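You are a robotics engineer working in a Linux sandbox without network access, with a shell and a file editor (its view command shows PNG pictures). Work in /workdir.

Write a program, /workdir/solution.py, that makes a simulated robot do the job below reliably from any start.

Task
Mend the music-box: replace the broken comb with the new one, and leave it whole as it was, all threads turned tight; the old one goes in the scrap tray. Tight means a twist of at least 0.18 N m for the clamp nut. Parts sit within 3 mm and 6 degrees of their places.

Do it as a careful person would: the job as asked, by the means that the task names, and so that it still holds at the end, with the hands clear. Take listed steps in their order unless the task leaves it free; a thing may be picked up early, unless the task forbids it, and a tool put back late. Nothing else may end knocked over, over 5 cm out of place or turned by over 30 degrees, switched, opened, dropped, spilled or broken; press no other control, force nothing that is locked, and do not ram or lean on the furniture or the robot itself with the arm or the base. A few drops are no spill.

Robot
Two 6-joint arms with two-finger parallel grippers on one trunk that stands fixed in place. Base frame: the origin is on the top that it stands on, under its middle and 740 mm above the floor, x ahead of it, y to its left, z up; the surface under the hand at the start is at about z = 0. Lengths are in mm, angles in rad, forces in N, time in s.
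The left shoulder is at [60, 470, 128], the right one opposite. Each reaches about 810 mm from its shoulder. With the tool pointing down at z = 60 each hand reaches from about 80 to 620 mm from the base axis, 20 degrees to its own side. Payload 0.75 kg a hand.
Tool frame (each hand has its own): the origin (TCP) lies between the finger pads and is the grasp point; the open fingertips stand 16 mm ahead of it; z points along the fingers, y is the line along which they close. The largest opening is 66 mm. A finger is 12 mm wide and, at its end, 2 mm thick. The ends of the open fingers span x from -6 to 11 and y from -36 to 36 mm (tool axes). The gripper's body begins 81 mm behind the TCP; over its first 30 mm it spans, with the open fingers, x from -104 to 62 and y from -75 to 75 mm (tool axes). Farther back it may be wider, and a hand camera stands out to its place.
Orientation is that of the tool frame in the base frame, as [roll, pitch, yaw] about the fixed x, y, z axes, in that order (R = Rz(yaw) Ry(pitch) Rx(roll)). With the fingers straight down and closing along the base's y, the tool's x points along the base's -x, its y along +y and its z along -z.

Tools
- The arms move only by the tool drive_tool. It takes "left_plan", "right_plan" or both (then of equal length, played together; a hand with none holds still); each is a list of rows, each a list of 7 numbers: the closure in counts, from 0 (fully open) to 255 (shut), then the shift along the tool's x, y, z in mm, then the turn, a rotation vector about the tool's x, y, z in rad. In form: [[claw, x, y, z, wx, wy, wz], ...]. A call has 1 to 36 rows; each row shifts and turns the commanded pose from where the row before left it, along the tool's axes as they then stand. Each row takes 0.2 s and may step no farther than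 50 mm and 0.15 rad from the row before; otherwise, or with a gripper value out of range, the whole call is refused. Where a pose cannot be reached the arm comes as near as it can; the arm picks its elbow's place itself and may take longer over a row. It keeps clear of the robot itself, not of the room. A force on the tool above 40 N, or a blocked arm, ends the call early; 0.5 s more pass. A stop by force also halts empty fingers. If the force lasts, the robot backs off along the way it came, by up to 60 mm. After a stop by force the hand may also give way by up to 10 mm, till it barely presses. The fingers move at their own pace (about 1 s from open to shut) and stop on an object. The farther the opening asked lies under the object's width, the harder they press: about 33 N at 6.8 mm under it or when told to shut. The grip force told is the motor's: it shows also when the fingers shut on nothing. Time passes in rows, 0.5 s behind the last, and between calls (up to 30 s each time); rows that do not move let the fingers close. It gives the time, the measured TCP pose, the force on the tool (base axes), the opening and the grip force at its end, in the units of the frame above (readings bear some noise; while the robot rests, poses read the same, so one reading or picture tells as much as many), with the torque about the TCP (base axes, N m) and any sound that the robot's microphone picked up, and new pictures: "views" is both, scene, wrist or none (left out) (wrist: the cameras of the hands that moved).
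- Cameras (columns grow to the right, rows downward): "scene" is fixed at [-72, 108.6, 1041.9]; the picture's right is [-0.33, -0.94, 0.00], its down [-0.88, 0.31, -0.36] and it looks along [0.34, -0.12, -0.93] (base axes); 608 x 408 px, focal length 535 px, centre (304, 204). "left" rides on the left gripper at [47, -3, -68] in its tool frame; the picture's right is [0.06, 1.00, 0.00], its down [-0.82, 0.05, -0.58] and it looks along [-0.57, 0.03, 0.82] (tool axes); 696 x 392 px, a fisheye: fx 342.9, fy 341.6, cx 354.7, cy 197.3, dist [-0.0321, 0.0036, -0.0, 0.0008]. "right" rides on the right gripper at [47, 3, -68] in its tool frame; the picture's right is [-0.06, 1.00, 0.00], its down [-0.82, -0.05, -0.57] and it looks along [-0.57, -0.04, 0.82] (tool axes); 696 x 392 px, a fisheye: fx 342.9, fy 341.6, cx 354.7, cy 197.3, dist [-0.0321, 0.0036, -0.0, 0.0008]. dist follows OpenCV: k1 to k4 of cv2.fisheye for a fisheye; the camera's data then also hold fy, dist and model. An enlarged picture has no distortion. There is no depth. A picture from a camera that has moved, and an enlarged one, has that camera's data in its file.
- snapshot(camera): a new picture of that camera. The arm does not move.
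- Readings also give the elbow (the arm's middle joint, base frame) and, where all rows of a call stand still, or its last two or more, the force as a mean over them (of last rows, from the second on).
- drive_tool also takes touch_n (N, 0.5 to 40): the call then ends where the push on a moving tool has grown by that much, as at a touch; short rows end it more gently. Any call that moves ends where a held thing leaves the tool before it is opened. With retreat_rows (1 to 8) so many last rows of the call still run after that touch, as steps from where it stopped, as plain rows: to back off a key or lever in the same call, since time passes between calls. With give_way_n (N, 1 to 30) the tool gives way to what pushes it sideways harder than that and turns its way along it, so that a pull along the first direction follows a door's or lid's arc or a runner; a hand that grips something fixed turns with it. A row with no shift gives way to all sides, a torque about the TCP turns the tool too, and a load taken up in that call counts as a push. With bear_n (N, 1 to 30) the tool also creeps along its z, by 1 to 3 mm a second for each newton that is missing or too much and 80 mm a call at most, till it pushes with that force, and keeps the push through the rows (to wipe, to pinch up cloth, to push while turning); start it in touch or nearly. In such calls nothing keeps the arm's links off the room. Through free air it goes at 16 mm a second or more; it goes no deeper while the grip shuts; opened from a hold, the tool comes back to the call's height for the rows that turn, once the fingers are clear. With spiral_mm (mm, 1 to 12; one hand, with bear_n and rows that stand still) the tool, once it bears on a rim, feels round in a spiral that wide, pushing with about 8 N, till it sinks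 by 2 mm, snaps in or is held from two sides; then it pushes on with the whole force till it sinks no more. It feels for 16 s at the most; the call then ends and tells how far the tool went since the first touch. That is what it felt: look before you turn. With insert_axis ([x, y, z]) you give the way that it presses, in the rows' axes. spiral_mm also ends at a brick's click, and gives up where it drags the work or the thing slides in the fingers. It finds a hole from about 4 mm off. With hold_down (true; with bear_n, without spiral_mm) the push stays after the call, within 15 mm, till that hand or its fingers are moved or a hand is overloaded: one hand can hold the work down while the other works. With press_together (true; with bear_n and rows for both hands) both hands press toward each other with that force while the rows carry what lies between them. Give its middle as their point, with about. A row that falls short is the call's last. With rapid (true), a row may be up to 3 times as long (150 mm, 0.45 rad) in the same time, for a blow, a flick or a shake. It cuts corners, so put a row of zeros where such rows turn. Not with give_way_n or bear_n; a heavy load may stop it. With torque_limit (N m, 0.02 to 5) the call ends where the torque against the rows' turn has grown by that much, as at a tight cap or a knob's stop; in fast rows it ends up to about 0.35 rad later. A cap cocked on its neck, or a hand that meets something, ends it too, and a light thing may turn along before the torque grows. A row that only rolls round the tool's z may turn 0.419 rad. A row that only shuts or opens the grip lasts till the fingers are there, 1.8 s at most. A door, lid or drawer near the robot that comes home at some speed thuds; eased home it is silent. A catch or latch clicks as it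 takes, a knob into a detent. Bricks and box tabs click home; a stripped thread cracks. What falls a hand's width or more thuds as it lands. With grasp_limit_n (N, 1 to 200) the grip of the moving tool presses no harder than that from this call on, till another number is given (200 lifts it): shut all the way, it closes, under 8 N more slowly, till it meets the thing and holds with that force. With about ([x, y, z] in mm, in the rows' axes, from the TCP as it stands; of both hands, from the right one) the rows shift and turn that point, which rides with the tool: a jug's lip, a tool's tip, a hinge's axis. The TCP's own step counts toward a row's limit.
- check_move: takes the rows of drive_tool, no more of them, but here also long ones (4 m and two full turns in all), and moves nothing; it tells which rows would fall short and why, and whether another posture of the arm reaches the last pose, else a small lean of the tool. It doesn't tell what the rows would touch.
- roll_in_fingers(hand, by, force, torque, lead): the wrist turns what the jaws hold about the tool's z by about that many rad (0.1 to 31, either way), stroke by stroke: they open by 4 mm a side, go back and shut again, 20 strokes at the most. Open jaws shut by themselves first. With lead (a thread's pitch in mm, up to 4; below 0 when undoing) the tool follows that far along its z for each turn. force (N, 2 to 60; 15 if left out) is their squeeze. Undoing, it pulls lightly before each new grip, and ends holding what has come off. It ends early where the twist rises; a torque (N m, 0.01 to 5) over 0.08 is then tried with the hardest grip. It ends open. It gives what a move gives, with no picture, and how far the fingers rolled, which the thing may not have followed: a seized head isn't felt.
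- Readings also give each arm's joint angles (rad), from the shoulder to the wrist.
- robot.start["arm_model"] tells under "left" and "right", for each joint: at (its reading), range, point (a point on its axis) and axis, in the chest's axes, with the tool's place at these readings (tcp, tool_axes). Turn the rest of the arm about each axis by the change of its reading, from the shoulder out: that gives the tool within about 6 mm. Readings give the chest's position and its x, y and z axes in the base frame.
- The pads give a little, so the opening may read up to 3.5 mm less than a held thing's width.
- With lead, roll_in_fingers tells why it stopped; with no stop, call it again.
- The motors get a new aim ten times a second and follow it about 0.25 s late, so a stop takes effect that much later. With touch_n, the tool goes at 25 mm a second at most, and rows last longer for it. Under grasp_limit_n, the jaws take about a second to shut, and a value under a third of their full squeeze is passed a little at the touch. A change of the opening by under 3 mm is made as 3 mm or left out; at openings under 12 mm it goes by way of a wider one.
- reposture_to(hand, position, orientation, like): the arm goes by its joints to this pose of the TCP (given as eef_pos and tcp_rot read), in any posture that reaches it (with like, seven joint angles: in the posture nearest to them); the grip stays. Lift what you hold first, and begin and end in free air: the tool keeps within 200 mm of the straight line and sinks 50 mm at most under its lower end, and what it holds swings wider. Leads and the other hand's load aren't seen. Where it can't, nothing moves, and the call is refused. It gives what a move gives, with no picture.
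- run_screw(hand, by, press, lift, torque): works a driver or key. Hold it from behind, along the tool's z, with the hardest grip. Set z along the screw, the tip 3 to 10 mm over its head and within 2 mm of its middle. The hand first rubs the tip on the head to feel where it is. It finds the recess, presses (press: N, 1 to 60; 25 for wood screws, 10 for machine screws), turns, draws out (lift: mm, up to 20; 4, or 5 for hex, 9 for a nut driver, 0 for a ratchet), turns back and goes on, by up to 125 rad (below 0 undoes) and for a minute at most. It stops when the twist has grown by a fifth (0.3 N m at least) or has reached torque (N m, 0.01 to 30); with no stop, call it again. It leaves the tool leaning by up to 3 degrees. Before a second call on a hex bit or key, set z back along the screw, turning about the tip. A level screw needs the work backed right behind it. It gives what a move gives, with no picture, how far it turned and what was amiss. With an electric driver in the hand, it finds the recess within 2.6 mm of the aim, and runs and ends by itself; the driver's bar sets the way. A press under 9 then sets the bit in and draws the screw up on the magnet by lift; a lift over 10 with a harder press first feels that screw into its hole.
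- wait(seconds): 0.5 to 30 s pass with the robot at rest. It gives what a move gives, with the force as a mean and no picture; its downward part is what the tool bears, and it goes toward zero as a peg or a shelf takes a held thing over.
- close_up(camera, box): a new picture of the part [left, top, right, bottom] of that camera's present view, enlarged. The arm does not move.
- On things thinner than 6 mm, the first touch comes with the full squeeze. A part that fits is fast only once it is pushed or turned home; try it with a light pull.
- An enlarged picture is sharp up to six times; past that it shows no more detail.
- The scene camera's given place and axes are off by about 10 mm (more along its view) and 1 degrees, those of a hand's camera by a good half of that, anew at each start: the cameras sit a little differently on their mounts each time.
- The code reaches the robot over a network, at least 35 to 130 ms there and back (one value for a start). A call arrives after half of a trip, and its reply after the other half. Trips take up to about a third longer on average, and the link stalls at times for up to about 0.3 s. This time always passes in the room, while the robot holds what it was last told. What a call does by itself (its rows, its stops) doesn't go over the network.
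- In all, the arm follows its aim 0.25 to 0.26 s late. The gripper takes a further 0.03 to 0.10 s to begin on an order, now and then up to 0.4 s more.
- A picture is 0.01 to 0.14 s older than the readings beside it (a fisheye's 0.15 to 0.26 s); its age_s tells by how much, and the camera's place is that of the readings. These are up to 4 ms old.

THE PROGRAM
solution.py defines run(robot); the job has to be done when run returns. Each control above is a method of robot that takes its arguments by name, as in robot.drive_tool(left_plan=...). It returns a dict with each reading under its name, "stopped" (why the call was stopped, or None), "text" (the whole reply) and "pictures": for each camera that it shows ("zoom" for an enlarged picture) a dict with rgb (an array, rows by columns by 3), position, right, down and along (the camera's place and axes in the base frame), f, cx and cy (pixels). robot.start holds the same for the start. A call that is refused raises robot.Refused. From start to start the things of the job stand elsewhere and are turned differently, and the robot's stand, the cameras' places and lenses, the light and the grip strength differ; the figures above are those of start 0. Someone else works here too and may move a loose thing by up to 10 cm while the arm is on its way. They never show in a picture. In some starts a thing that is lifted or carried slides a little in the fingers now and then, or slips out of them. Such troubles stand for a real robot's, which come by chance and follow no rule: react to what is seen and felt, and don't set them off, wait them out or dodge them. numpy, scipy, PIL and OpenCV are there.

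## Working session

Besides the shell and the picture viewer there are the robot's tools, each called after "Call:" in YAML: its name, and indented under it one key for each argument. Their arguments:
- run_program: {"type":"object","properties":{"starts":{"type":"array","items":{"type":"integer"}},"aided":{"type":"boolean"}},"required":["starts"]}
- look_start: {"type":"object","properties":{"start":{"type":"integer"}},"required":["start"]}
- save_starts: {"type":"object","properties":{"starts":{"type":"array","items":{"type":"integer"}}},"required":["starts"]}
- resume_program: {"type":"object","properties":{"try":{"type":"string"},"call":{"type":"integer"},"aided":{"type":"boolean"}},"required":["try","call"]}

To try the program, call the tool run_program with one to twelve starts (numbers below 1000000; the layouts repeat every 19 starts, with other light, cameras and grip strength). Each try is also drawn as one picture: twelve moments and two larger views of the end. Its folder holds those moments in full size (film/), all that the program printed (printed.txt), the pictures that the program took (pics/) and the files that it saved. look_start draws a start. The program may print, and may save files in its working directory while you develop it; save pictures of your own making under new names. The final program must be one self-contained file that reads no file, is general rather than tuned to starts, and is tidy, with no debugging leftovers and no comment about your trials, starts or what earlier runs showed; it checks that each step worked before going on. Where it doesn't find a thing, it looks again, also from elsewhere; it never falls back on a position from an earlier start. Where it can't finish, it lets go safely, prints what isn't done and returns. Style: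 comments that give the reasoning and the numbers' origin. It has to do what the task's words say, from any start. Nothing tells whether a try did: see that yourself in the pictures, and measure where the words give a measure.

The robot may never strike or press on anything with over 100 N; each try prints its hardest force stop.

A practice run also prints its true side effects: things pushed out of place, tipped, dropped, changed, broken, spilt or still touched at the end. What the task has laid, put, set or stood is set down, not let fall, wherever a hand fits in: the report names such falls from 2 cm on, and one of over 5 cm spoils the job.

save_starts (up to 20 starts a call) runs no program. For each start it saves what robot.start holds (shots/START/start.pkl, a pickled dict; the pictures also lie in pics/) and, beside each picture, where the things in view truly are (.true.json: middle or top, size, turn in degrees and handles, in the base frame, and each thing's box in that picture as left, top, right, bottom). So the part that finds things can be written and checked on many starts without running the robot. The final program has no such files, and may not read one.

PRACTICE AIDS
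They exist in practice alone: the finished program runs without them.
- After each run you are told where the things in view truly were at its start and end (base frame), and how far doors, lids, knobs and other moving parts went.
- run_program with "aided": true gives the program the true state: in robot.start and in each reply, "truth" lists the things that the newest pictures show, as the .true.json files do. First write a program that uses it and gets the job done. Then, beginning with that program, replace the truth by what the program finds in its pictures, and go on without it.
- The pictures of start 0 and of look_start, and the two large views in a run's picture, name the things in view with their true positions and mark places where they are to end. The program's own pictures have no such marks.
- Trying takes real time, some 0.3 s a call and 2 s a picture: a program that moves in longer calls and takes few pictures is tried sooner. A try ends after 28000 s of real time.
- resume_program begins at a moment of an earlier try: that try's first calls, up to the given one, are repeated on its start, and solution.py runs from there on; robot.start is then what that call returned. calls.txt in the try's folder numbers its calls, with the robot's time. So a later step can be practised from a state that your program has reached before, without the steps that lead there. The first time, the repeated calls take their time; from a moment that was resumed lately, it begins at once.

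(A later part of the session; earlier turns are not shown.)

```bash
cd /workdir && cat src/60_handling.py
```

```text
# ---------------------------------------------------------------- getting about, taking and putting

# From this height of the TCP a hand's camera takes in most of the box.
OVERVIEW = 200.0
ASIDES = ((0, 0), (0, 70), (0, -70), (-70, 0))
# The corners of the fingertips when they are open for a part.
TIP_SPOTS = np.array([[x, y, TIP] for x in (-8, 12) for y in (-24, 0, 24)], float)
# The lowest corners of the gripper's body.
BODY_SPOTS = np.array([[x, y, -81] for x in (-104, -20, 62) for y in (-75, 0, 75)], float)


def underside(part, pitch=20.0):
    """Points on a part's lower faces, that far apart at the most."""
    def spread(a, b):
        return np.linspace(a, b, math.ceil((b - a) / pitch) + 1)
    return np.array([[x, y, block[4]] for block in part.blocks for x in spread(*block[:2]) for y in spread(*block[2:4])])


def open_fingers(width):
    """Points on the fingers when they are open for a part of that width."""
    root, tip = FINGER[0], FINGER[1]
    levels = [(k, *(tip + k * (root - tip))[1:]) for k in (0, 0.15, 0.3, 0.46, 0.6, 1)]
    return np.array([[x, side * (width / 2 + 5.5 + y), z] for k, back, z in levels
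                     for x in (-2 - 12 * k, 3, 9 + 6 * k) for y in (0, back) for side in (-1, 1)])


class Handling(World):
    """The moves that every step is made of."""

    # Room under a hand on its way: this allows for the arm's sag and for a comb that droops.
    clearance = 18.0

    def obstacles(self, points, but):
        """For each block of the other things: the height of its top, and how far the points are beside it (or within it)."""
        for thing in self.things:
            if thing is not but and thing.known:
                x, y, _ = apply(inverse(thing.place), points).T
                for x0, x1, y0, y1, _, top in thing.bulk:
                    dx, dy = np.maximum(x0 - x, x - x1), np.maximum(y0 - y, y - y1)
                    beside = np.where((dx > 0) & (dy > 0), np.hypot(dx, dy), np.maximum(dx, dy))
                    yield apply(thing.place, np.column_stack([x.clip(x0, x1), y.clip(y0, y1), 0 * x + top]))[:, 2], beside

    def floor_under(self, points, but=None, margin=30.0):
        """The height of what stands under or near each point. The margin covers the readings' error."""
        tops = (top * (beside < margin) for top, beside in self.obstacles(points, but))
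        return functools.reduce(np.maximum, tops, np.zeros(len(points)))

    def room(self, part, grip):
        """How much room the open fingers have round a part, up to 5 mm."""
        points = apply(part.tool_at(grip), np.concatenate([open_fingers(part.width_at(grip)), BODY_SPOTS]))
        # A part that seems to end just over the table in truth stands on it.
        lowest = apply(part.place, underside(part))[:, 2].min()
        if points[:, 2].min() < (lowest if lowest < 10 else 0) - 1:
            return -20.0
        return min(5.0, *(np.maximum(beside, 3 * (points[:, 2] - top + 1)).min() for top, beside in self.obstacles(points, part)))

    def travel(self, hand, target):
        """Goes to a pose, with the other hand out of the way."""
        for other in self.hands:
            if other is not hand:
                self.rest(other)
        self.go(hand, target)

    def go(self, hand, target):
        """Goes to a pose over whatever lies between. A load is carried slowly and no higher than it must be."""
        part = self.load(hand)
        spots = np.concatenate([TIP_SPOTS, BODY_SPOTS] + ([apply(part.local, underside(part))] if part else []))
        target = hand.within_reach(target)
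        way = [hand.tool, *map(hand.within_reach, hand.way_to(target)[1:])]
        ends = way[0][2, 3], target[2, 3]
        heights = []
        for place in way:
            points = apply(place, spots)
            needed = place[2, 3] + (self.floor_under(points, part) + self.clearance - points[:, 2]).max()
            heights.append(max(needed, max(ends) if part is None else min(ends)))
        heights = [max(heights[max(k - 1, 0):k + 2]) for k in range(len(way))]
        way = [shift(z=z - place[2, 3]) @ place for z, place in zip(heights, way)] + [target]
        way = [hand.as_read(hand.within_reach(place)) for place in (way if part else way[:-2:2] + way[-2:])]
        stopped = hand.glide(way, *((21.0, 0.115) if part else (45.0, 0.14)))
        self.check_hold(hand)
        if stopped:
            # Whatever it met, it gets off it upward and keeps higher from now on.
            self.clearance += 10
            hand.nudge(z=40, step=8)
            raise Trouble(f'the {hand.side} arm was stopped on its way')
        if np.linalg.norm((hand.read - way[-1])[:3, 3]) > 30:
            if part is None and hand.tool[2, 3] > 130:
                hand.unwind()
            raise Trouble(f'the {hand.side} arm has not got to the end of its way')

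    def rest(self, hand):
        """Takes a hand out to its own side, clear of the other arm and of the scene camera's view."""
        if np.linalg.norm((hand.read - hand.resting)[:3, 3]) > 40:
            self.go(hand, hand.resting)

    def hover_over(self, hand, point, heading, aside=(0, 0), height=OVERVIEW):
        """The fingers leave the view clear from under the camera to 80 mm behind the TCP."""
        if np.hypot(*point[:2]) < 130:
            heading = math.atan2(point[1], point[0])
        target = shift(*aside) @ downward([*point[:2], height], heading) @ shift(25)
        # It keeps in front of the trunk and off the leaflet.
        target[0, 3] = np.clip(target[0, 3], 40, 400)
        target[:2, 3] *= max(1, 150 / np.hypot(*target[:2, 3]))
        self.travel(hand, target)

    def find(self, hand, thing):
        """Sees a thing from where the hand is, or else from above and from round about."""
        if self.see(hand, thing):
            return
        heading = heading_of(hand.tool)
        # Seen along its length, the box only tells where it is by its end.
        along = 100 * math.cos(heading - heading_of(thing.place)) * (thing is self.box)
        for aside in ASIDES:
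            self.hover_over(hand, apply(thing.place, [along, 0, 0]), heading, aside)
            if self.see(hand, thing):
                return
        thing.lost_by = hand
        raise Trouble(f'the {thing.name} is not where it was')

    def lookouts(self, thing):
        """Takes a hand to one place after another from where a thing may show, and gives that hand and the place.

        First comes where the thing last was, then where the scene camera hints at it, and then the whole table.
        """
        if thing.lost_by:
            hand, last = thing.lost_by, laid_flat(thing.place, 0)
            hand.open_to(OPENING)
            heading = heading_of(hand.tool)
            for aside in ASIDES:
                self.hover_over(hand, last[:3, 3], heading, aside)
                yield hand, last
        for hand in self.hands:
            self.rest(hand)
        hints = self.hints(thing)[:3]
        everywhere = [flat(x, y, math.pi / 2) for y in (-400, -250, -100, 100, 250, 400) for x in (220, 400)]
        for guess, aside in [(hint, aside) for aside in ASIDES[:3] for hint in hints] + [(spot, (0, 0)) for spot in everywhere]:
            hand = min(self.hands, key=lambda h: h.distance(guess[:3, 3]))
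            # The picture is widest across the camera's side.
            tools = [guess @ downward([0, 0, 0], end * math.pi / 2) for end in (-1, 1)]
            across = min(tools, key=lambda tool: abs(hand.roll_for(tool)))
            self.hover_over(hand, guess[:3, 3], heading_of(across), aside)
            yield hand, guess

    def locate(self, thing):
        """Finds a thing that stands on the table."""
        last = thing.local
        for hand, guess in self.lookouts(thing):
            thing.local, thing.seen_by = guess, None
            if self.see_standing(hand, thing, self.without_others(self.look(hand), thing)):
                thing.lost_by = None
                return
            thing.local = last
        raise Trouble(f'the {thing.name} is nowhere to be seen')

    def retrieve(self, part):
        """Finds a part that has got away. What looks like it from above is then looked at from close by."""
        part.give(None)
        part.seen_by, tried = None, []
        for hand, last in self.lookouts(part):
            found = self.fallen(hand, part, last[:3, 3], 120, 2.0, tried)
            if found:
                middle = found[2][:3, 3]
                tried.append(found[2])
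                height = max(middle[2] + (70 if isinstance(part, Nut) else 110), self.floor_under(middle[None], part, 60)[0] + 45)
                self.hover_over(hand, middle, heading_of(hand.tool), height=height)
                close = self.fallen(hand, part, middle, 20, 1.0)
                # Nothing else looks this much like a comb, and from close by it may not all be in the picture.
                if not (isinstance(part, Comb) and found[0] > 0.7) or close and close[0] > found[0] - 0.15:
                    found = close
            if found and found[0] > part.convincing:
                self.settle(part, *found[1:])
                part.seen_by, part.lost_by = hand, None
                return
        raise Trouble(f'the {part.name} is nowhere to be seen')

    def fallen(self, hand, part, point, reach, step, but=()):
        """The likeliest way in which a part lies near a point, by a new picture: its score, posture and place, or None."""
        view = self.look(hand)
        near = [thing for thing in (self.box, self.tray) if np.linalg.norm(thing.place[:2, 3] - point[:2]) < 260]
        any(self.see_standing(hand, thing, view) for thing in near)
        for other in self.things:
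            if other is not part and other.known and type(other) is type(part):
                view = view.without(other.place, other.blocks)
        found = []
        for posture in part.postures:
            part.lie(posture)
            # The bar stays on its edge only on the table, and plumb.
            plumb = posture and isinstance(part, Bar)
            doubt = [10, 10, 2, 0.01, 0.01, 0.1] if plumb else [10, 10, 8] + [0.2 if isinstance(part, Comb) else 0.1] * 3
            for height in (2, 25, 45, 62) if self.box in near and not plumb else (2,):
                fits = self.sweep(view, part, np.r_[point[:2], height], reach, part.headings(), step, doubt)
                if posture == 1 and isinstance(part, Nut):
                    # Seen edge on, a nut's two sides are easily mixed up.
                    fits += [fit([(view, self.model(part))], f.place @ flat(0, 0, math.pi), doubt, WIDE) for f in fits[:2]]
                # Of two fits that are as good, the one that leans less is the likelier.
                found += [(f.score - 0.2 * tilt_of(f.place), posture, f.place) for f in fits if self.may_be(view, part, f)
                          and self.can_lie(part, f.place) and all(apart(f.place, other) > 15 for other in but)]
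        found.sort(key=lambda f: -f[0])
        self.note(hand, 'fallen', part, found)
        return found[0] if found else None

    def lies_free(self, part, place):
        return not self.floor_under(apply(place, underside(part, 5)), part, 4).any()

    def can_lie(self, part, place):
        """Whether a part at this place is neither in the air nor within something, and has something to lean on if it leans."""
        points = apply(place, underside(part, 5))
        over = points[:, 2] - self.floor_under(points, part, 1)
        return over.min() < 15 and np.median(over) > -15 and tilt_of(place) < (0.25 if self.lies_free(part, place) else 0.9)

    def settle(self, part, posture, place):
        """Works out what a part that was seen at this place lies on."""
        part.lie(posture)
        place = facing_as_before(part, place)
        floors = self.floor_under(apply(place, underside(part, 5)), part, 1)
        height = floors[floors < place[2, 3] + 6].max(initial=0)
        # A tilt shows the less well, the narrower the part is.
        unseen = np.maximum(0.07, 1.7 / underside(part)[:, :2].max(0))
        level = np.linalg.norm(place[2, :2] / unseen) < 1 and abs(place[2, 3] - height) < 6
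        if level and not height or self.lies_free(part, place):
            part.give(None, laid_flat(place, 0))
        else:
            holder = min((self.box, self.tray), key=lambda thing: apart(thing.place, place) - 50 * (thing is self.box))
            part.give(holder, inverse(holder.place) @ (laid_flat(place, height) if level else place))

    def line_up(self, hand, thing, aim, miss, rounds=6):
        """Takes the hand to aim(), looking at the thing after each move, till miss() is under 1 or the rounds are up."""
        for _ in range(12):
            self.find(hand, thing)
            target = aim()
            if hand.strain(target, 0) > 1.01:
                raise Trouble(f"the {thing.name} is out of the {hand.side} hand's reach")
            off = as_twist(inverse(target) @ hand.tool)
            if np.linalg.norm(off[:2]) > 20 or abs(off[2]) > 50 or abs(off[5]) > 0.2:
                self.travel(hand, shift(z=30) @ target)
                continue
            rounds -= 1
            # The demands ease as the rounds go by.
            if miss(off) < 1 + 0.1 * (5 - rounds) or rounds < 0:
                return
            # Each approach scatters anew, so a small error is only made up in part.
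            hand.approach(target, 1.0 if np.linalg.norm(off[:3]) > 3 else 0.7)
        raise Trouble(f'the {hand.side} hand does not get to the {thing.name}')

    def reach_for(self, hand, part, grip):
        """Puts the open fingers round a part."""
        part.width = part.width_at(grip)
        hand.open_to(part.width + 11)
        first_look = part.tool_at(grip)
        if part.on_studs and not isinstance(part, Nut):
            # The first look is from over the box's end.
            first_look = first_look @ shift(120 - abs(grip[0, 3]))
        if apart(first_look, hand.tool) > 40 or part.holder is None:
            height = OVERVIEW if part.holder else 100 if isinstance(part, Nut) else 150
            self.travel(hand, shift(z=height - first_look[2, 3]) @ first_look)
        # A comb's ledge is come at from outside.
        outside = shift(6 if isinstance(part, Comb) else 0)
        askew = 0.3 if not part.swing else 0.06 if isinstance(part, Nut) else 0.015
        self.line_up(hand, part, lambda: shift(z=15) @ part.tool_at(grip) @ outside,
                     lambda off: np.abs(off / [1.5, 1.0, 4, 0.02, 0.02, askew]).max())
        if isinstance(part, Comb):
            self.nestle(hand, part, grip)
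            return
        for gain in (1.0, 0.6):
            high = (hand.tool - part.tool_at(grip))[2, 3]
            if high > 1.2 and hand.nudge(z=-gain * high, step=3, touch_n=10.0):
                hand.nudge(z=2)
                break
        for _ in range(2 * (isinstance(part, Nut) and not part.posture and not part.on_studs)):
            # The pads end 3 mm behind the TCP. A nut that is held near there tips in them, and then misses its thread.
< truncated lines 273-325 >
...he {part.name} is not square in the fingers')
        wedged = isinstance(part, Comb) and self.is_wedged(part)
        if wedged:
            self.draw_out(hand, part)
        self.lift(hand, 12)
        self.look(hand)
        # A comb that is well pinched hangs within a degree or two.
        if isinstance(part, Comb) and not wedged and np.abs(turn_vector(part.local @ grip)[1:]).max() > 0.05:
            self.set_down(hand, place, holder)
            part.lost_by = hand if tilt_of(place) > 0.07 else None
            raise Trouble(f'the {part.name} does not hang well in the fingers')
        # Its far end may droop or hang on a stud, so each stage is measured.
        for _ in range(5):
            points = apply(part.place, underside(part, 5))
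            wanted = 12 + (self.floor_under(points, part, 10) - points[:, 2]).max()
            if wanted < 4:
                break
            self.lift(hand, min(wanted, 26))
            self.look(hand)
        part.failed.clear()

    def is_wedged(self, comb):
        """Whether a comb has slid off the bed with its teeth under the cylinder."""
        x, y, z = apply(inverse(self.box.place) @ comb.place, [0, COMB_TEETH[3], COMB_TEETH[5]])
        facing = abs(wrap(heading_of(comb.place) - heading_of(self.box.place))) < 0.4
        return facing and abs(x) < 100 and 22 < y < 48 and z < 42

    def draw_out(self, hand, comb):
        """A wedged comb has a stud behind it. It is raised like a ladder, with its teeth sliding back on the plate.
        At 40 degrees its back is level with the stud's tip, and it can be drawn out over that."""
        start, ends = inverse(self.box.place) @ comb.place, [[0, COMB_BACK[2], 0], [0, *COMB_TEETH[3:5]]]
        for more in np.linspace(0, 0.7 - tilt_of(start), 5)[1:]:
            raised = start @ twist([0, 0, 0, -more, 0, 0])
            rear, tip = apply(start, ends) - apply(raised, ends)
            hand.creep(self.box.place @ shift(0, rear[1] + 0.5, tip[2] + 6 * more) @ raised @ inverse(comb.local), 0.7, step=2)
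            self.see(hand, self.box)
            self.note(hand, 'ladder', comb, np.r_[apply(inverse(self.box.place) @ comb.place, ends).ravel(), tilt_of(comb.place)])
        hand.creep(comb.place @ shift(0, -20, 4) @ inverse(comb.local), step=2)
        self.check_hold(hand)

    def lift(self, hand, height):
        hand.creep(shift(z=height) @ hand.tool, step=2.5)
        self.check_hold(hand)

    def let_go(self, hand, part):
        """Opens the jaws and takes them up and away."""
        clear = hand.tool @ shift(2 if isinstance(part, Comb) else 0)
        hand.open_to(part.width + 12)
        # An arm that was pushing sideways strays once it is free, and a finger would drag the part up. So it rises by stages.
        for rise in (1.5, 4, 7):
            self.note(hand, 'let go', part, (inverse(clear) @ hand.tool)[:3, 3])
            hand.creep(clear @ shift(z=-rise), 0.7, step=3)
        hand.nudge(z=26, step=9)
        self.note(hand, 'gone', part, (inverse(clear) @ hand.tool)[:3, 3])

    def foot(self, hand):
        """The height of the load's underside where the fingers hold it."""
        part = self.load(hand)
        return apply(part.place, apply(inverse(part.local), [0, 0, TIP]) * [1, 1, 0])[2]

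    def lower(self, hand, height, highest):
        """Goes down till the load's foot is at that height, or meets something.

        The joints' friction can pass for a touch. So one that comes above the highest likely height has to come thrice.
        """
        early = 0
        for _ in range(5):
            way = self.foot(hand) - height
            if way < 0.6:
                break
            # 6 N lie just over what the joints' friction adds to the reading during a steady descent.
            stopped = hand.nudge(z=-way, step=1.0, touch_n=6.0)
            self.check_hold(hand)
            early += bool(stopped)
            if stopped and (self.foot(hand) < highest or early == 3):
                break

    def set_down(self, hand, place, holder=None):
        """Lowers the load from just above onto its place, and lets go."""
        part = self.load(hand)
        self.lower(hand, place[2, 3] - 15, place[2, 3] + 5)
        self.note(hand, 'set down', part, np.array([self.foot(hand) - place[2, 3]]))
        lies = laid_flat(part.place, place[2, 3])
        part.give(holder)
        part.place, part.seen_by = lies, hand
        self.let_go(hand, part)

    def ways(self, part, places):
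        """The hands and grips that serve a part at all these places, easiest first."""
        options = [(max(hand.strain(place @ grip) for place in places), hand, grip) for hand in self.hands for grip in part.grips]
        return [(hand, grip) for strain, hand, grip in sorted(options, key=lambda option: option[0]) if strain < 1]

    def ways_out(self, part):
        """The hands and grips that can take a part from where it lies. Room for the fingers counts more than ease,
        and one that has failed thrice makes way for the others."""
        options = [(hand.strain(part.tool_at(grip)), self.room(part, grip), hand, grip)
                   for hand in self.hands for grip in part.holds() if hand.strain(part.tool_at(grip), 0) < 1]
        options.sort(key=lambda o: o[0] + (o[0] > 1) - o[1] / 5 + 1.5 * (part.misses(*o[2:]) // 3))
        return [(hand, grip) for _, room, hand, grip in options if room > options[0][1] - 2]

    def is_bare(self, points, but, margin):
        """Whether a hand can work low over these points. The trunk, the arms' feet and the leaflet stand round the table."""
        return (np.hypot(*points[:, :2].T).min() > 110 and points[:, 0].max() < 420 and np.abs(points[:, 1]).max() < 540
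                and min(hand.distance(point) for hand in self.hands for point in points) > 130
                and np.all(self.floor_under(points, but, margin) <= np.maximum(points[:, 2] - 15, 0)))

    def free_spot(self, part, ways, suits=None):
        """The nearest suitable spot on the bare table to which one of these ways can take a part, with that hand and grip."""
        now = part.place
        spots = [flat(x, y, heading_of(now) + turned) for x in range(10, 331, 20) for y in range(-440, 441, 20)
                 for turned in np.radians(range(-180, 180, 20))]
        spots.sort(key=lambda spot: apart(spot, now) + 60 * abs(wrap(heading_of(spot) - heading_of(now))))
        outline = np.concatenate([underside(part), *(apply(grip, TIP_SPOTS) for grip in part.grips)])
        for margin, ease, ahead in ((40, 0.92, 315), (25, 0.97, 315), (10, 1.02, 340)):
            for spot in spots:
                points, tcps = apply(spot, outline), apply(spot, [grip[:3, 3] for grip in part.grips])
                # The gripper reaches 105 mm from the TCP, and must keep off the trunk, the arms' feet and the leaflet.
                if np.hypot(*tcps[:, :2].T).min() < 175 or tcps[:, 0].max() > ahead or points[:, 0].max() > ahead + 35:
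                    continue
                if min(hand.distance(tcp) for hand in self.hands for tcp in tcps) < 200:
                    continue
                if self.floor_under(points, part, margin).any():
                    continue
                able = next(((hand, grip) for hand, grip in ways if hand.strain(spot @ grip) < ease), None)
                if able and (suits is None or suits(spot, ease)):
                    return spot, *able
        raise Trouble(f'there is no room to put the {part.name} down')

    def put_at(self, hand, spot):
        part = self.load(hand)
        self.travel(hand, shift(z=22) @ spot @ inverse(part.local))
        self.set_down(hand, spot)
        if isinstance(part, Nut):
            # It may have toppled.
            part.lost_by = hand
            self.retrieve(part)
        else:
            self.find(hand, part)

    def shift_to(self, part, suits):
        spot, hand, grip = self.free_spot(part, self.ways_out(part), suits)
        self.take(hand, part, grip)
        self.put_at(hand, spot)

    def lay_aside(self, part, onward):
        """Puts a part on the table, at a spot from which it can be taken to one of the onward places."""
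        self.shift_to(part, lambda spot, ease: any(
            hand.strain(spot @ grip) < ease for place in onward for hand, grip in self.ways(part, [spot, place])))

    def turner(self, nut, spot, ease=1.0):
        """The hand that has reach and room to give a nut at this spot a quarter turn, or None.

        The hand slants across its arm. Slanting along it, the wrist would straighten and flip over.
        """
        first = spot @ nut.turning_grip()
        tools = [first, first @ twist([0, 0, 0, 0, -math.pi / 2, 0])]
        if self.is_bare(np.concatenate([apply(tool, BODY_SPOTS) for tool in tools]), nut, 15):
            for hand in self.hands:
                if 0.9 < abs(hand.roll_for(first)) < 2.0 and max(map(hand.strain, tools)) < ease:
                    return hand
        return None

    def stand_up(self, nut):
        """Turns a fallen nut upright on the table, a quarter turn at a time."""
        for _ in range(6):
            if not nut.posture:
                return
            if nut.posture == 2 and nut.holder is None:
                # On its face it can be taken from any side.
                nut.local = max((nut.local @ flat(0, 0, turned) for turned in np.radians(range(0, 360, 20))),
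                                key=lambda spot: self.turner(nut, spot) is not None)
            hand = nut.holder is None and self.turner(nut, nut.place)
            if not hand:
                self.shift_to(nut, lambda spot, ease: self.turner(nut, spot, ease - 0.05))
                continue
            spot, shape = nut.place, nut.shape
            self.take(hand, nut, nut.turning_grip())
            nut.lie(nut.posture - 1)
            nut.local = nut.as_gripped = nut.local @ shape @ inverse(nut.shape)
            self.put_at(hand, spot)
        raise Trouble(f'the {nut.name} does not stand upright')

    def freer_side(self, part):
        """Which way along its own y a long part has more room."""
        def crowding(side):
            return self.floor_under(apply(part.place, underside(part) + [0, 18 * side, 0]), part, 5).sum()
        return min((-1, 1), key=crowding)

    def push(self, hand, part, way):
        """Moves the fingertips by a shift along a part's axes, and looks where that has left the part."""
        # Sideways, the joints' friction alone can read as over 15 N.
        hand.creep(shift(*part.place[:3, :3] @ way) @ hand.tool, step=2.5, touch_n=28.0)
        hand.nudge(z=30, step=6)
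        part.lost_by = hand
        self.retrieve(part)

    def tip_over(self, bar):
        """Lays the bar flat when it stands on its edge: the shut fingertips bear on its top and draw it to the freer side."""
        hand, side = bar.seen_by, self.freer_side(bar)
        # The fingertips' middle is 3 mm ahead of the TCP.
        tools = [bar.place @ downward([0, 2 * side, BAR_ON_EDGE[5] + TIP], end * math.pi / 2) @ shift(-3) for end in (-1, 1)]
        tool = min(tools, key=hand.strain)
        hand.open_to(0)
        self.travel(hand, shift(z=30) @ tool)
        hand.approach(shift(z=10) @ tool)
        hand.nudge(z=-20, step=1.0, touch_n=6.0)
        # Once its top has gone 8 mm, it falls by itself.
        self.push(hand, bar, [0, 20 * side, -2])

    def has_room(self, part, moved):
        """Whether a hand could freely take a part, once that has been moved this way."""
        return any(hand.strain(part.place @ moved @ grip, 0.5) < 1 and self.room(part, moved @ grip) > 4
                   for hand in self.hands for grip in part.holds())

    def shove(self, part):
        """Slides a long part clear of what it lies tight against, by the shortest way: the shut fingertips push at one end."""
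        side = self.freer_side(part)
        y = part.grips[0][1, 3] + 5 * side
        for way, end, hand in itertools.product(range(30, 181, 30), (-1, 1), self.hands):
            start, moved = end_grip(end, 71, y, TIP + 3), shift(-end * way)
            lane = apply(part.place, [[end * x, y, 0] for x in range(71, -60 - way, -10)])
            if (np.hypot(*lane[:, :2].T).min() > 70 and not self.floor_under(lane, part, 8).any() and self.has_room(part, moved)
                    and max(hand.strain(part.place @ tool, 0.5) for tool in (start, moved @ start)) < 1):
                break
        else:
            return
        hand.open_to(32)
        self.travel(hand, shift(z=130) @ part.place @ start)
        self.line_up(hand, part, lambda: shift(z=28) @ part.place @ start, lambda off: np.abs(off[:3]).max() / 2.5)
        hand.open_to(0)
        hand.creep(part.place @ start, step=2, touch_n=10.0)
        # The first 15 mm go in coming up to the end, which then swings out a little.
        self.push(hand, part, [-end * (way + 15), 0.1 * way * side, 0])

    def bring(self, part, places):
        """Takes a part in a hand and grip that serve for one of these places; if none does, by way of the table."""
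        def options():
            if not part.swing:
                part.local = part.local @ flat(0, 0, heading_of(places[0]) - heading_of(part.place))
            least = min(-1, max(self.room(part, grip) for grip in part.holds()) - 1)
            return [(hand, grip, place) for place in places for hand, grip in self.ways(part, [part.place, place])
                    if self.room(part, grip) > least and part.misses(hand, grip) < 3]
        if part.posture:
            raise Trouble(f'the {part.name} does not lie flat')
        for _ in range(3):
            if part.holder is None and not isinstance(part, Nut) and not self.has_room(part, np.eye(4)):
                self.shove(part)
        if not options() or isinstance(part, Nut) and tilt_of(part.local) > 0.1:
            self.lay_aside(part, places)
        if not options() or part.posture:
            raise Trouble(f'the {part.name} cannot be taken as it lies')
        hand, grip, place = min(options(), key=lambda o: max(o[0].strain(o[2] @ o[1]), o[0].strain(part.place @ o[1])))
        self.take(hand, part, grip)
        return hand, grip, place

    def free_hands(self):
        """Sets down what a hand still holds, and gets empty fingers clear of what they were at."""
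        for hand in self.hands:
            part = self.load(hand)
            if part:
                grip = inverse(part.local)
                self.put_at(hand, self.free_spot(part, [(hand, grip)])[0])
            elif hand.tool[2, 3] < 120:
                hand.open_to(36)
                hand.nudge(z=30, step=6)

    def recover(self):
        self.free_hands()
        for thing in self.things:
            if thing.lost_by:
                (self.retrieve if isinstance(thing, Part) else self.locate)(thing)
        if self.bar.posture:
            self.tip_over(self.bar)
```

```bash
cd /workdir && cat src/70_job.py
```

```text
# ---------------------------------------------------------------- the job

# The thread's pitch, and how far a nut travels on it.
PITCH, THREAD = 1.0, 6.0
# A stroke of the wrist runs from this roll to its opposite.
STROKE = 2.3
# The 0.18 N m asked for and a little more. The stop leaves out the wrist's friction and comes late, which adds 0.1 N m.
# The pads slip at 0.3 to 0.4 N m, and they then walk off the nut, so they must not be asked for more.
TIGHT = 0.21
ATTEMPTS = 12


class Job(Handling):

    def get_ready(self):
        """Finds everything before anything is taken apart."""
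        for hand in self.hands:
            self.rest(hand)
        for hand in self.hands:
            if not hand.calibrated:
                hand.calibrate()
        for thing in (self.box, self.tray, self.new):
            if not thing.known:
                self.locate(thing)

    def way_to_nut(self, nut):
        ways = self.ways(nut, [nut.place, self.box.place @ nut.rest])
        if not ways:
            raise Trouble(f"the {nut.name} is out of the hands' reach")
        return ways[0]

    def regrip(self, hand, nut, roll):
        """Takes a new grip on a nut at that roll of the wrist."""
        hand.open_to(nut.width + 12)
        hand.roll(roll - hand.roll_for(hand.read))
        off = (nut.place @ nut.grips[0] - hand.tool)[:3, 3]
        self.note(hand, 'regrip', nut, off)
        # Each stroke centres the hand on the nut, so only a drift in height has to be made up.
        if abs(off[2]) > 2:
            hand.nudge(z=0.55 * off[2])
        hand.open_to(0)
        if abs(hand.gap - nut.width) > 2.5:
            raise Trouble(f'the jaws shut to {hand.gap:.1f} mm on the {nut.name}')

    def stroke(self, hand, nut, roll, **options):
        """Turns a nut till the wrist is at that roll. Tells whether the torque stopped it."""
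        start = hand.roll_for(hand.read)
        stopped = hand.roll(roll - start, rise=PITCH * (roll - start) / math.tau, **options)
        turned = hand.roll_for(hand.read) - start
        nut.local = shift(z=PITCH * turned / math.tau) @ nut.local
        self.note(hand, 'stroke', nut, np.r_[turned, nut.raised, hand.gap])
        if hand.gap < nut.width - 4 or stopped and 'torque' not in stopped:
            raise Trouble(f'the fingers have come off the {nut.name}')
        return bool(stopped)

    def comes_off(self, hand):
        """Pulls at a nut, with too little force to move the box. Friction alone reads as up to 9 N while the arm rises."""
        start, told = hand.read[2, 3], hand.aim[2, 3]
        while hand.reading('force')[2] > -13 and hand.aim[2, 3] - told < 22:
            hand.nudge(z=2.5, step=1.25)
            self.note(hand, 'pull', self.box, np.r_[hand.read[2, 3] - start])
            if hand.read[2, 3] - start > 3.5:
                return True
        hand.nudge(z=hand.read[2, 3] - hand.aim[2, 3], step=3)
        return False

    def unscrew(self, hand, nut):
        """Turns a nut off its stud, and ends holding it."""
        hand.relax()
        for _ in range(15):
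            self.regrip(hand, nut, -STROKE)
            if nut.raised < THREAD - 1:
                self.stroke(hand, nut, STROKE)
                continue
            # A nut that is pressed down sticks at the end of its thread.
            hand.nudge(z=3)
            self.stroke(hand, nut, STROKE, torque_limit=TIGHT)
            if nut.raised < THREAD + 0.3:
                hand.nudge(z=-3)
            elif self.comes_off(hand):
                nut.give(hand, inverse(nut.grips[0]))
                nut.as_gripped = nut.local
                self.lift(hand, 10)
                return
        raise Trouble(f'the {nut.name} does not come off')

    def take_off(self, nut):
        if not nut.on_studs:
            # One that has fallen on the box or into the tray must not stay in the way.
            if nut.holder and np.linalg.norm((nut.place - self.box.place @ nut.rest)[:3, 3]) > 15:
                self.lay_aside(nut, [self.box.place @ nut.seat])
            return
        hand, grip = self.way_to_nut(nut)
        self.reach_for(hand, nut, grip)
        self.unscrew(hand, nut)

        def over_rest(height):
            return shift(z=height) @ self.box.place @ nut.rest @ inverse(nut.local)
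        self.travel(hand, over_rest(50))
        self.line_up(hand, self.box, lambda: over_rest(12), lambda off: np.abs(off / [3, 3, 5, 0.03, 0.03, 0.3]).max())
        self.set_down(hand, self.box.place @ nut.rest, self.box)
        self.find(hand, nut)

    def take_off_bar(self):
        if self.bar.holder is self.box:
            self.lay_aside(self.bar, [self.box.place @ BAR_SEAT])

    def scrap(self):
        comb = self.old
        if comb.holder is not self.tray or tilt_of(comb.local) > 0.1:
            spots = [flat(0, 0, turned, TRAY_FLOOR) @ shift(0, 5) for turned in (0, math.pi)]
            hand, grip, place = self.bring(comb, [self.tray.place @ spot for spot in spots])
            # The fingers need room at the end where they hold it.
            spot = inverse(self.tray.place) @ place @ shift(-7 * np.sign(grip[0, 3]))

            def over_tray(height):
                return shift(z=height) @ self.tray.place @ spot @ inverse(comb.local)
            self.travel(hand, over_tray(95) @ shift(45))
            self.line_up(hand, self.tray, lambda: over_tray(35), lambda off: np.abs(off / [4, 4, 8, 0.04, 0.04, 0.05]).max())
            self.set_down(hand, self.tray.place @ spot, self.tray)
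            self.find(hand, comb)

    def hole_miss(self, part, seat):
        """How far the worse of a held part's holes is from where it would be on that seat."""
        holes = apply(inverse(part.seat), [[end * STUD_X, STUD_Y, part.seat[2, 3]] for end in (-1, 1)])
        if isinstance(part, Nut):
            holes = np.zeros((1, 3))
        miss = apply(inverse(self.box.place) @ part.place, holes) - apply(seat, holes)
        self.note(part.holder, 'holes', part, miss.ravel())
        return np.linalg.norm(miss[:, :2], axis=1).max()

    def hold_over_studs(self, hand, part, seat):
        def hover():
            return self.box.place @ shift(z=STUD_TOP + 5 - seat[2, 3]) @ seat @ inverse(part.local)
        self.line_up(hand, self.box, hover, lambda off: max(self.hole_miss(part, seat) / 0.7, abs(off[2]) / 2.5))

    def thread_on(self, hand, part):
        """Lowers the held comb or bar over the studs onto its seat.

        The holes leave half a millimetre, and the pictures can be off by one more. What sight leaves over is found by feel.
        """
        height = part.seat[2, 3]

        def gets_down():
            if height + 3.5 < self.foot(hand) < STUD_TOP - 4:
                # It is on the studs, and only rubs.
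                self.lower(hand, height - 4, height + 8)
            # To be this low beside the studs, it would have to be 14 mm off. With the load in the way, the box's
            # height can be seen 6 mm wrong.
            self.see(hand, self.box)
            return self.hole_miss(part, part.seat) < 7 and part.place[2, 3] < height + 8

        for _ in range(3):
            self.hold_over_studs(hand, part, part.seat)
            self.lower(hand, height - 4, STUD_TOP + 1.5)
            if gets_down():
                return
            hand.feel_down()
            if gets_down():
                return
            self.lift(hand, STUD_TOP + 8 - self.foot(hand))
        raise Trouble(f'the {part.name} does not go onto the studs')

    def mount(self, part):
        if not part.seated:
            hand, grip, seat = self.bring(part, [self.box.place @ part.seat])
            self.travel(hand, shift(z=96 - seat[2, 3]) @ seat @ inverse(part.local) @ shift(120 - abs(grip[0, 3])))
            self.thread_on(hand, part)
            part.give(self.box, part.seat)
            self.let_go(hand, part)
            self.find(hand, part)
        if not part.seated:
            raise Trouble(f'the {part.name} is not right down on its seat')

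    def start_thread(self, hand, nut):
        """Sets the held nut on its stud and gives it a first turn. The jaws stay shut till a pull shows that it has caught.

        The stud's tip finds the hole from 2 mm off. A miss is most likely along the camera's view, the box's y.
        """
        for aside in ((0, 0), (0, 1.2), (0, -1.2), (0, 0), (1.2, 0), (-1.2, 0)):
            self.hold_over_studs(hand, nut, shift(*aside) @ nut.seat)
            self.lower(hand, nut.seat[2, 3] + THREAD - 4, STUD_TOP + 1.5)
            # A nut that stands on the stud's tip is 2 mm higher than one that has gone on. Pressing would cock it.
            self.see(hand, self.box)
            self.note(hand, 'touch', nut, (inverse(self.box.place @ nut.seat) @ nut.place)[:3, 3])
            if nut.place[2, 3] > nut.seat[2, 3] + THREAD + 1.7:
                hand.nudge(z=8)
                continue
            hand.nudge(z=-2)
            angle = max(-1.5, 0.1 - ROLL_LIMIT - hand.roll_for(hand.read))
            hand.roll(angle, step=0.2, torque_limit=TIGHT)
            self.check_hold(hand)
            if not self.comes_off(hand):
                nut.give(self.box, shift(z=THREAD + PITCH * angle / math.tau) @ nut.seat)
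                return
            hand.nudge(z=6)
            hand.roll(-angle)
        raise Trouble(f'the {nut.name} does not catch on its thread')

    def screw_down(self, hand, nut):
        """Turns a nut in till the torque stops the hand."""
        for _ in range(12):
            self.regrip(hand, nut, STROKE)
            # A stop comes a quarter of a second late, so the last turn is made slowly.
            if self.stroke(hand, nut, -STROKE, step=0.15 if nut.raised < 1.6 else 0.35, torque_limit=TIGHT):
                return
        raise Trouble(f'the {nut.name} does not get tight')

    def screw_on(self, nut):
        if nut.on_studs:
            hand, grip = self.way_to_nut(nut)
        else:
            self.stand_up(nut)
            hand, grip, seat = self.bring(nut, [self.box.place @ nut.seat])
            self.travel(hand, shift(z=28) @ seat @ inverse(nut.local))
            self.start_thread(hand, nut)
            self.screw_down(hand, nut)
            self.let_go(hand, nut)
        # It is tight if it is seen on its seat, and a new, well centred grip meets the torque at once.
        for _ in range(4):
            self.travel(hand, shift(z=25) @ nut.place @ grip)
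            self.reach_for(hand, nut, grip)
            seated = nut.seated
            hand.open_to(0)
            stopped = self.stroke(hand, nut, hand.roll_for(hand.read) - 0.7, step=0.06, torque_limit=TIGHT)
            if not stopped:
                self.screw_down(hand, nut)
            self.let_go(hand, nut)
            if stopped and seated:
                return
        raise Trouble(f'the {nut.name} does not go down to the bar')

    def steps(self):
        return [('find the box, the tray and the new comb', self.get_ready),
                *[(f'take off the {nut.name}', functools.partial(self.take_off, nut)) for nut in self.nuts],
                ('take off the clamp bar', self.take_off_bar),
                ('put the broken comb in the scrap tray', self.scrap),
                ('fit the new comb', functools.partial(self.mount, self.new)),
                ('put back the clamp bar', functools.partial(self.mount, self.bar)),
                *[(f'tighten the {nut.name}', functools.partial(self.screw_on, nut)) for nut in self.nuts[::-1]]]

    def persist(self, step, recover):
        """A step starts from what is known of the things, so after a mishap it can be tried anew. Tells whether it got done."""
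        for attempt in range(ATTEMPTS):
            try:
                if attempt:
                    recover()
                step()
                return True
            except Exception as trouble:
                # A refused call, or sums that fail on an odd picture, are mishaps like any other.
                print(f'Trouble: {trouble}.')
        return False

    def withdraw(self):
        """Leaves the hands empty and clear of the work."""
        self.free_hands()
        for hand in self.hands:
            self.rest(hand)


def run(robot):
    job = Job(robot)
    to_do = job.steps()
    while to_do and job.persist(to_do[0][1], job.recover):
        to_do.pop(0)
    job.persist(job.withdraw, job.free_hands)
    print('Not done: ' + '; '.join(name for name, _ in to_do) + '.' if to_do else 'The music-box is mended.')
```

```bash
cd /workdir && ls runs/064_start12 runs/064_start12/film | head -40 && tail -30 runs/064_start12/printed.txt && tail -60 runs/064_start12/log.txt | cut -c1-200
```

```text
runs/064_start12:
calls.txt
cp_5.pkl
film
film.png
log.txt
meta.pkl
pics
printed.txt
solution.py

runs/064_start12/film:
00_0s.png
01_45s.png
02_83s.png
03_128s.png
04_182s.png
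05_253s.png
06_356s.png
07_496s.png
08_678s.png
09_799s.png
10_944s.png
11_1058s.png
[5@380] Trouble: the jaws shut to 25.9 mm on the new comb.
[5@419] Trouble: the jaws shut to 25.9 mm on the new comb.
[5@486] Trouble: the fingers have met something beside the new comb.
[5@505] Trouble: the fingers have met something beside the new comb.
[5@524] Trouble: the fingers have met something beside the new comb.
[5@551] Trouble: the jaws shut to 25.6 mm on the new comb.
[5@580] Trouble: the fingers have met something beside the new comb.
[5@599] Trouble: the fingers have met something beside the new comb.
[5@626] Trouble: the jaws shut to 25.6 mm on the new comb.
[5@652] Trouble: the fingers have met something beside the new comb.
[5@679] Trouble: the jaws shut to 25.6 mm on the new comb.
[5@717] Trouble: the fingers have met something beside the new comb.
[5@717] GAVE UP
  #66 t=906 see r new comb 0.81 n=92 d [ 0.9  1.4  0.1 -0.6 -0.1 -0.4] tcp [-66.9 -18.6  32. ] sp [0.37 0.27 0.71]
  #67 t=910 see r new comb 0.77 n=88 d [-0.1 -0.1 -0.   0.  -0.1  0.1] tcp [-68.9 -20.5  33. ] sp [0.29 0.22 0.55]
  #68 t=913 see r new comb 0.81 n=66 d [ 0.5  0.5  0.4 -0.  -0.  -0.2] tcp [-67.4 -19.5  18.3] sp [0.4  0.19 0.56]
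  nestle new comb [ 4.75  1.52 -1.1   0.02  0.17  0.36] F [-0.8 -0.3  4.5] T [-0.22 -0.09 -0.04] z 18.3
  #69 t=916 see r new comb 0.80 n=72 d [ 0.2  0.4 -0.2  0.1  0.   0.1] tcp [-60.7 -20.5  16.6] sp [0.38 0.19 0.58]
  nestle new comb [-2.    0.51  0.29 -0.09 -0.03 -0.39] F [-1.7 -1.3  1. ] T [0.27 0.11 0.05] z 16.6
  let go new comb [-2.05 -3.23 -0.4 ] F [ 2.7 -7.1 17.3] T [ 0.09 -0.03  0.04] z 17.1
  let go new comb [-0.78  3.75 -1.65] F [-0.9  2.4 -5.1] T [-0.22 -0.02 -0.01] z 18.4
  let go new comb [-0.14  0.41 -5.13] F [ 0.4  2.7 -7.6] T [ 0.2   0.13 -0.04] z 21.9
  gone new comb [  1.99  -1.   -32.87] F [ 0.1  0.1 -6.7] T [0.16 0.08 0.03] z 49.7
!!!! Trouble: the jaws shut to 25.6 mm on the new comb.
  #70 t=930 see r music-box 0.64 n=212 d [ 1.8 -0.9  3.7 -0.9 -1.4  0.2] tcp [224.  -72.2 206.3] sp [0.38 0.97 0.93]
  #70 fallen r new comb | 0.64 p0 [  32. -231.    4.] h19 t5 | 0.64 p0 [  31. -230.    6.] h18 t8 | 0.64 p0 [  31. -230.    7.] h17 t9
   truth [('new comb', [27.0, -231.0, 5.0], -163.0, 180), ('broken comb', [351.0, 274.0, 9.0], 95.0, 0)]
  #71 fallen r new comb | 0.60 p0 [  33. -231.    1.] h19 t7 | 0.60 p0 [  33. -231.    1.] h19 t7 | 0.46 p0 [  16. -235.    3.] h-161 t2
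   truth [('new comb', [27.0, -231.0, 5.0], -163.0, 180), ('broken comb', [351.0, 274.0, 9.0], 95.0, 0)]
  #72 t=945 see r new comb 0.74 n=97 d [-0.4 -2.4  0.1  1.4 -1.   0.1] tcp [ 72.    2.7 146.9] sp [0.65 2.81 0.82]
  #73 t=948 see r new comb 0.74 n=97 d [ 3.4  1.7  2.5  1.2 -1.4 -0.4] tcp [ 73.9 -17.3  68.8] sp [0.21 0.65 1.12]
  #74 t=952 see r new comb 0.53 n=68 d [ 2.9  1.6 -1.1  0.9 -0.  -0.1] tcp [ 72.2 -19.   29.8] sp [0.5  0.24 0.83]
  #75 t=956 see r new comb 0.59 n=73 d [-0.5 -0.5  0.1  0.2 -0.2 -0.3] tcp [ 68.6 -21.7  33.1] sp [0.34 0.17 0.6 ]
  #76 t=959 see r new comb 0.65 n=65 d [ 0.5  0.6 -0.5  0.3 -0.   0.1] tcp [ 69.6 -20.   23.4] sp [0.41 0.15 0.68]
  nestle new comb [ 7.16 -1.04 -6.11  0.48  0.51  0.01] F [-0.8 -4.2 24.4] T [ 0.07  0.3  -0.07] z 23.4
   [652 drive_tool] stopped in row 6 (right hand): the force on the tool passed its limit at 50 N (the readings are from after the stop); CP is now the measured one
!!!! Trouble: the fingers have met something beside the new comb.
  #77 t=973 see r new comb 0.74 n=103 d [ -6.2 -12.9  -1.   -2.2   0.3   0.8] tcp [-69.6   0.3 150.8] sp [0.68 3.16 0.8 ]
  #78 t=975 see r new comb 0.77 n=95 d [-0.4  5.5 -3.9 -1.6 -1.4 -0.7] tcp [-69.2 -14.4  62.5] sp [0.26 0.56 1.17]
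  #79 t=979 see r new comb 0.78 n=89 d [ 0.7  1.  -0.  -0.2 -0.2 -0.4] tcp [-67.8 -19.4  31. ] sp [0.4  0.3  0.74]
  #80 t=983 see r new comb 0.79 n=90 d [ 0.3  0.2 -0.1 -0.1 -0.1  0. ] tcp [-68.7 -20.9  32.3] sp [0.29 0.22 0.53]
  #81 t=986 see r new comb 0.85 n=75 d [ 0.4 -0.1 -0.3 -0.  -0.1 -0.1] tcp [-66.5 -19.7  18.9] sp [0.38 0.18 0.56]
  nestle new comb [ 3.92  1.28 -1.7   0.01 -0.04  0.08] F [0.8 2.3 4.8] T [-0.21 -0.16  0.1 ] z 18.9
  #82 t=989 see r new comb 0.80 n=72 d [ 0.3  0.5  0.1  0.  -0.1 -0. ] tcp [-61.3 -19.9  16.5] sp [0.35 0.17 0.53]
  nestle new comb [-1.44  1.14  0.42 -0.05 -0.01  0.11] F [-1.3  1.2  5.9] T [-0.09 -0.09  0.03] z 16.5
  let go new comb [-1.87 -4.11 -0.21] F [ 2.2 -5.  18.1] T [ 0.02  0.04 -0.06] z 16.6
  let go new comb [-0.26  2.11 -1.42] F [ 2.8 -6.8  1.5] T [-0.16 -0.13  0.05] z 17.9
  let go new comb [-0.11  2.75 -5.01] F [-1.2  2.7 -7. ] T [0.26 0.02 0.  ] z 21.5
  gone new comb [  1.78  -6.17 -30.18] F [ 0.2  1.8 -7.3] T [ 0.16  0.14 -0.06] z 46.7
!!!! Trouble: the jaws shut to 25.6 mm on the new comb.
  #83 t=1003 see r music-box 0.62 n=212 d [ 0.  -1.   1.7 -0.3 -1.2 -0.1] tcp [225.  -72.9 204.3] sp [0.36 0.93 0.81]
  #83 fallen r new comb | 0.76 p0 [  33. -230.    2.] h18 t9 | 0.69 p0 [  34. -230.    1.] h18 t6 | 0.69 p0 [  34. -230.    1.] h18 t6
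   truth [('new comb', [27.0, -230.0, 5.0], -164.0, 180), ('broken comb', [351.0, 274.0, 9.0], 95.0, 0)]
  #84 t=1008 see r music-box 0.46 n=99 d [ 1.3  1.7  2.9 -1.  -0.4 -0.7] tcp [237.1 -59.9 117.9] sp [0.5  0.71 0.78]
  #84 fallen r new comb | 0.69 p0 [  33. -229.    3.] h19 t1 | 0.65 p0 [  32. -230.    2.] h18 t6 | 0.65 p0 [  32. -230.    2.] h18 t7
   truth [('new comb', [27.0, -230.0, 5.0], -164.0, 180), ('broken comb', [351.0, 274.0, 9.0], 95.0, 0)]
  #85 t=1019 see r new comb 0.73 n=96 d [-0.9 -1.8 -0.9  1.5 -1.2  0.7] tcp [ 71.6   2.6 145.5] sp [0.62 2.6  0.87]
  #86 t=1022 see r new comb 0.68 n=89 d [ 3.   3.4  1.2  0.2 -0.8 -0.5] tcp [ 73.1 -15.4  68.8] sp [0.27 0.75 1.33]
  #87 t=1026 see r new comb 0.64 n=81 d [ 1.5  1.  -2.1 -0.4  0.1 -0.5] tcp [ 71.  -20.4  29.1] sp [0.58 0.28 1.02]
  #88 t=1030 see r new comb 0.67 n=84 d [ 0.1 -0.2  0.  -0.1 -0.1 -0.2] tcp [ 68.9 -20.9  32.1] sp [0.37 0.21 0.65]
  #89 t=1033 see r new comb 0.67 n=59 d [-0.1  0.7 -0.7 -0.1  0.   0.2] tcp [ 68.4 -20.6  19.8] sp [0.47 0.14 0.67]
  nestle new comb [ 5.79 -0.45 -2.61 -0.34  0.61 -0.18] F [ 0.4 -2.6 14. ] T [-0.04  0.19 -0.05] z 19.8
  #90 t=1036 see r new comb 0.67 n=60 d [ 0.1 -0.  -0.  -0.1  0.1 -0.2] tcp [ 68.2 -20.7  19.3] sp [0.41 0.13 0.55]
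  nestle new comb [ 5.56 -0.34 -2.08  0.49  0.24  0.74] F [ 5.4 -0.6 20.2] T [ 0.08 -0.03  0.06] z 19.3
  #91 t=1039 see r new comb 0.65 n=58 d [-0.2 -0.4 -0.  -0.  -0.1 -0.1] tcp [ 67.7 -20.7  19.2] sp [0.39 0.12 0.56]
  nestle new comb [ 5.07 -0.33 -2.05  0.72  0.63  1.86] F [10.5  0.5 29.8] T [ 0.27  0.23 -0.23] z 19.2
  #92 t=1042 see r new comb 0.68 n=60 d [-0.2  0.1 -0.1 -0.1 -0.  -0. ] tcp [ 67.5 -21.   19.3] sp [0.37 0.12 0.55]
  nestle new comb [ 4.91  0.04 -2.12  0.5   0.77  1.87] F [15.2 -6.9 27.1] T [ 0.82  0.02 -0.43] z 19.3
  #93 t=1045 see r new comb 0.67 n=59 d [-0.5  0.1 -0.8 -0.   0.2  0.1] tcp [ 67.  -20.9  18.5] sp [0.68 0.1  0.57]
  nestle new comb [ 4.4  -0.13 -1.29  0.31  0.51  1.65] F [20.8 -5.4 30.3] T [ 0.82 -0.03 -0.63] z 18.5
   [717 drive_tool] stopped in row 3 (right hand): the force on the tool passed its limit at 42 N (the readings are from after the stop); CP is now the measured one
!!!! Trouble: the fingers have met something beside the new comb.
!!!! GAVE UP
```

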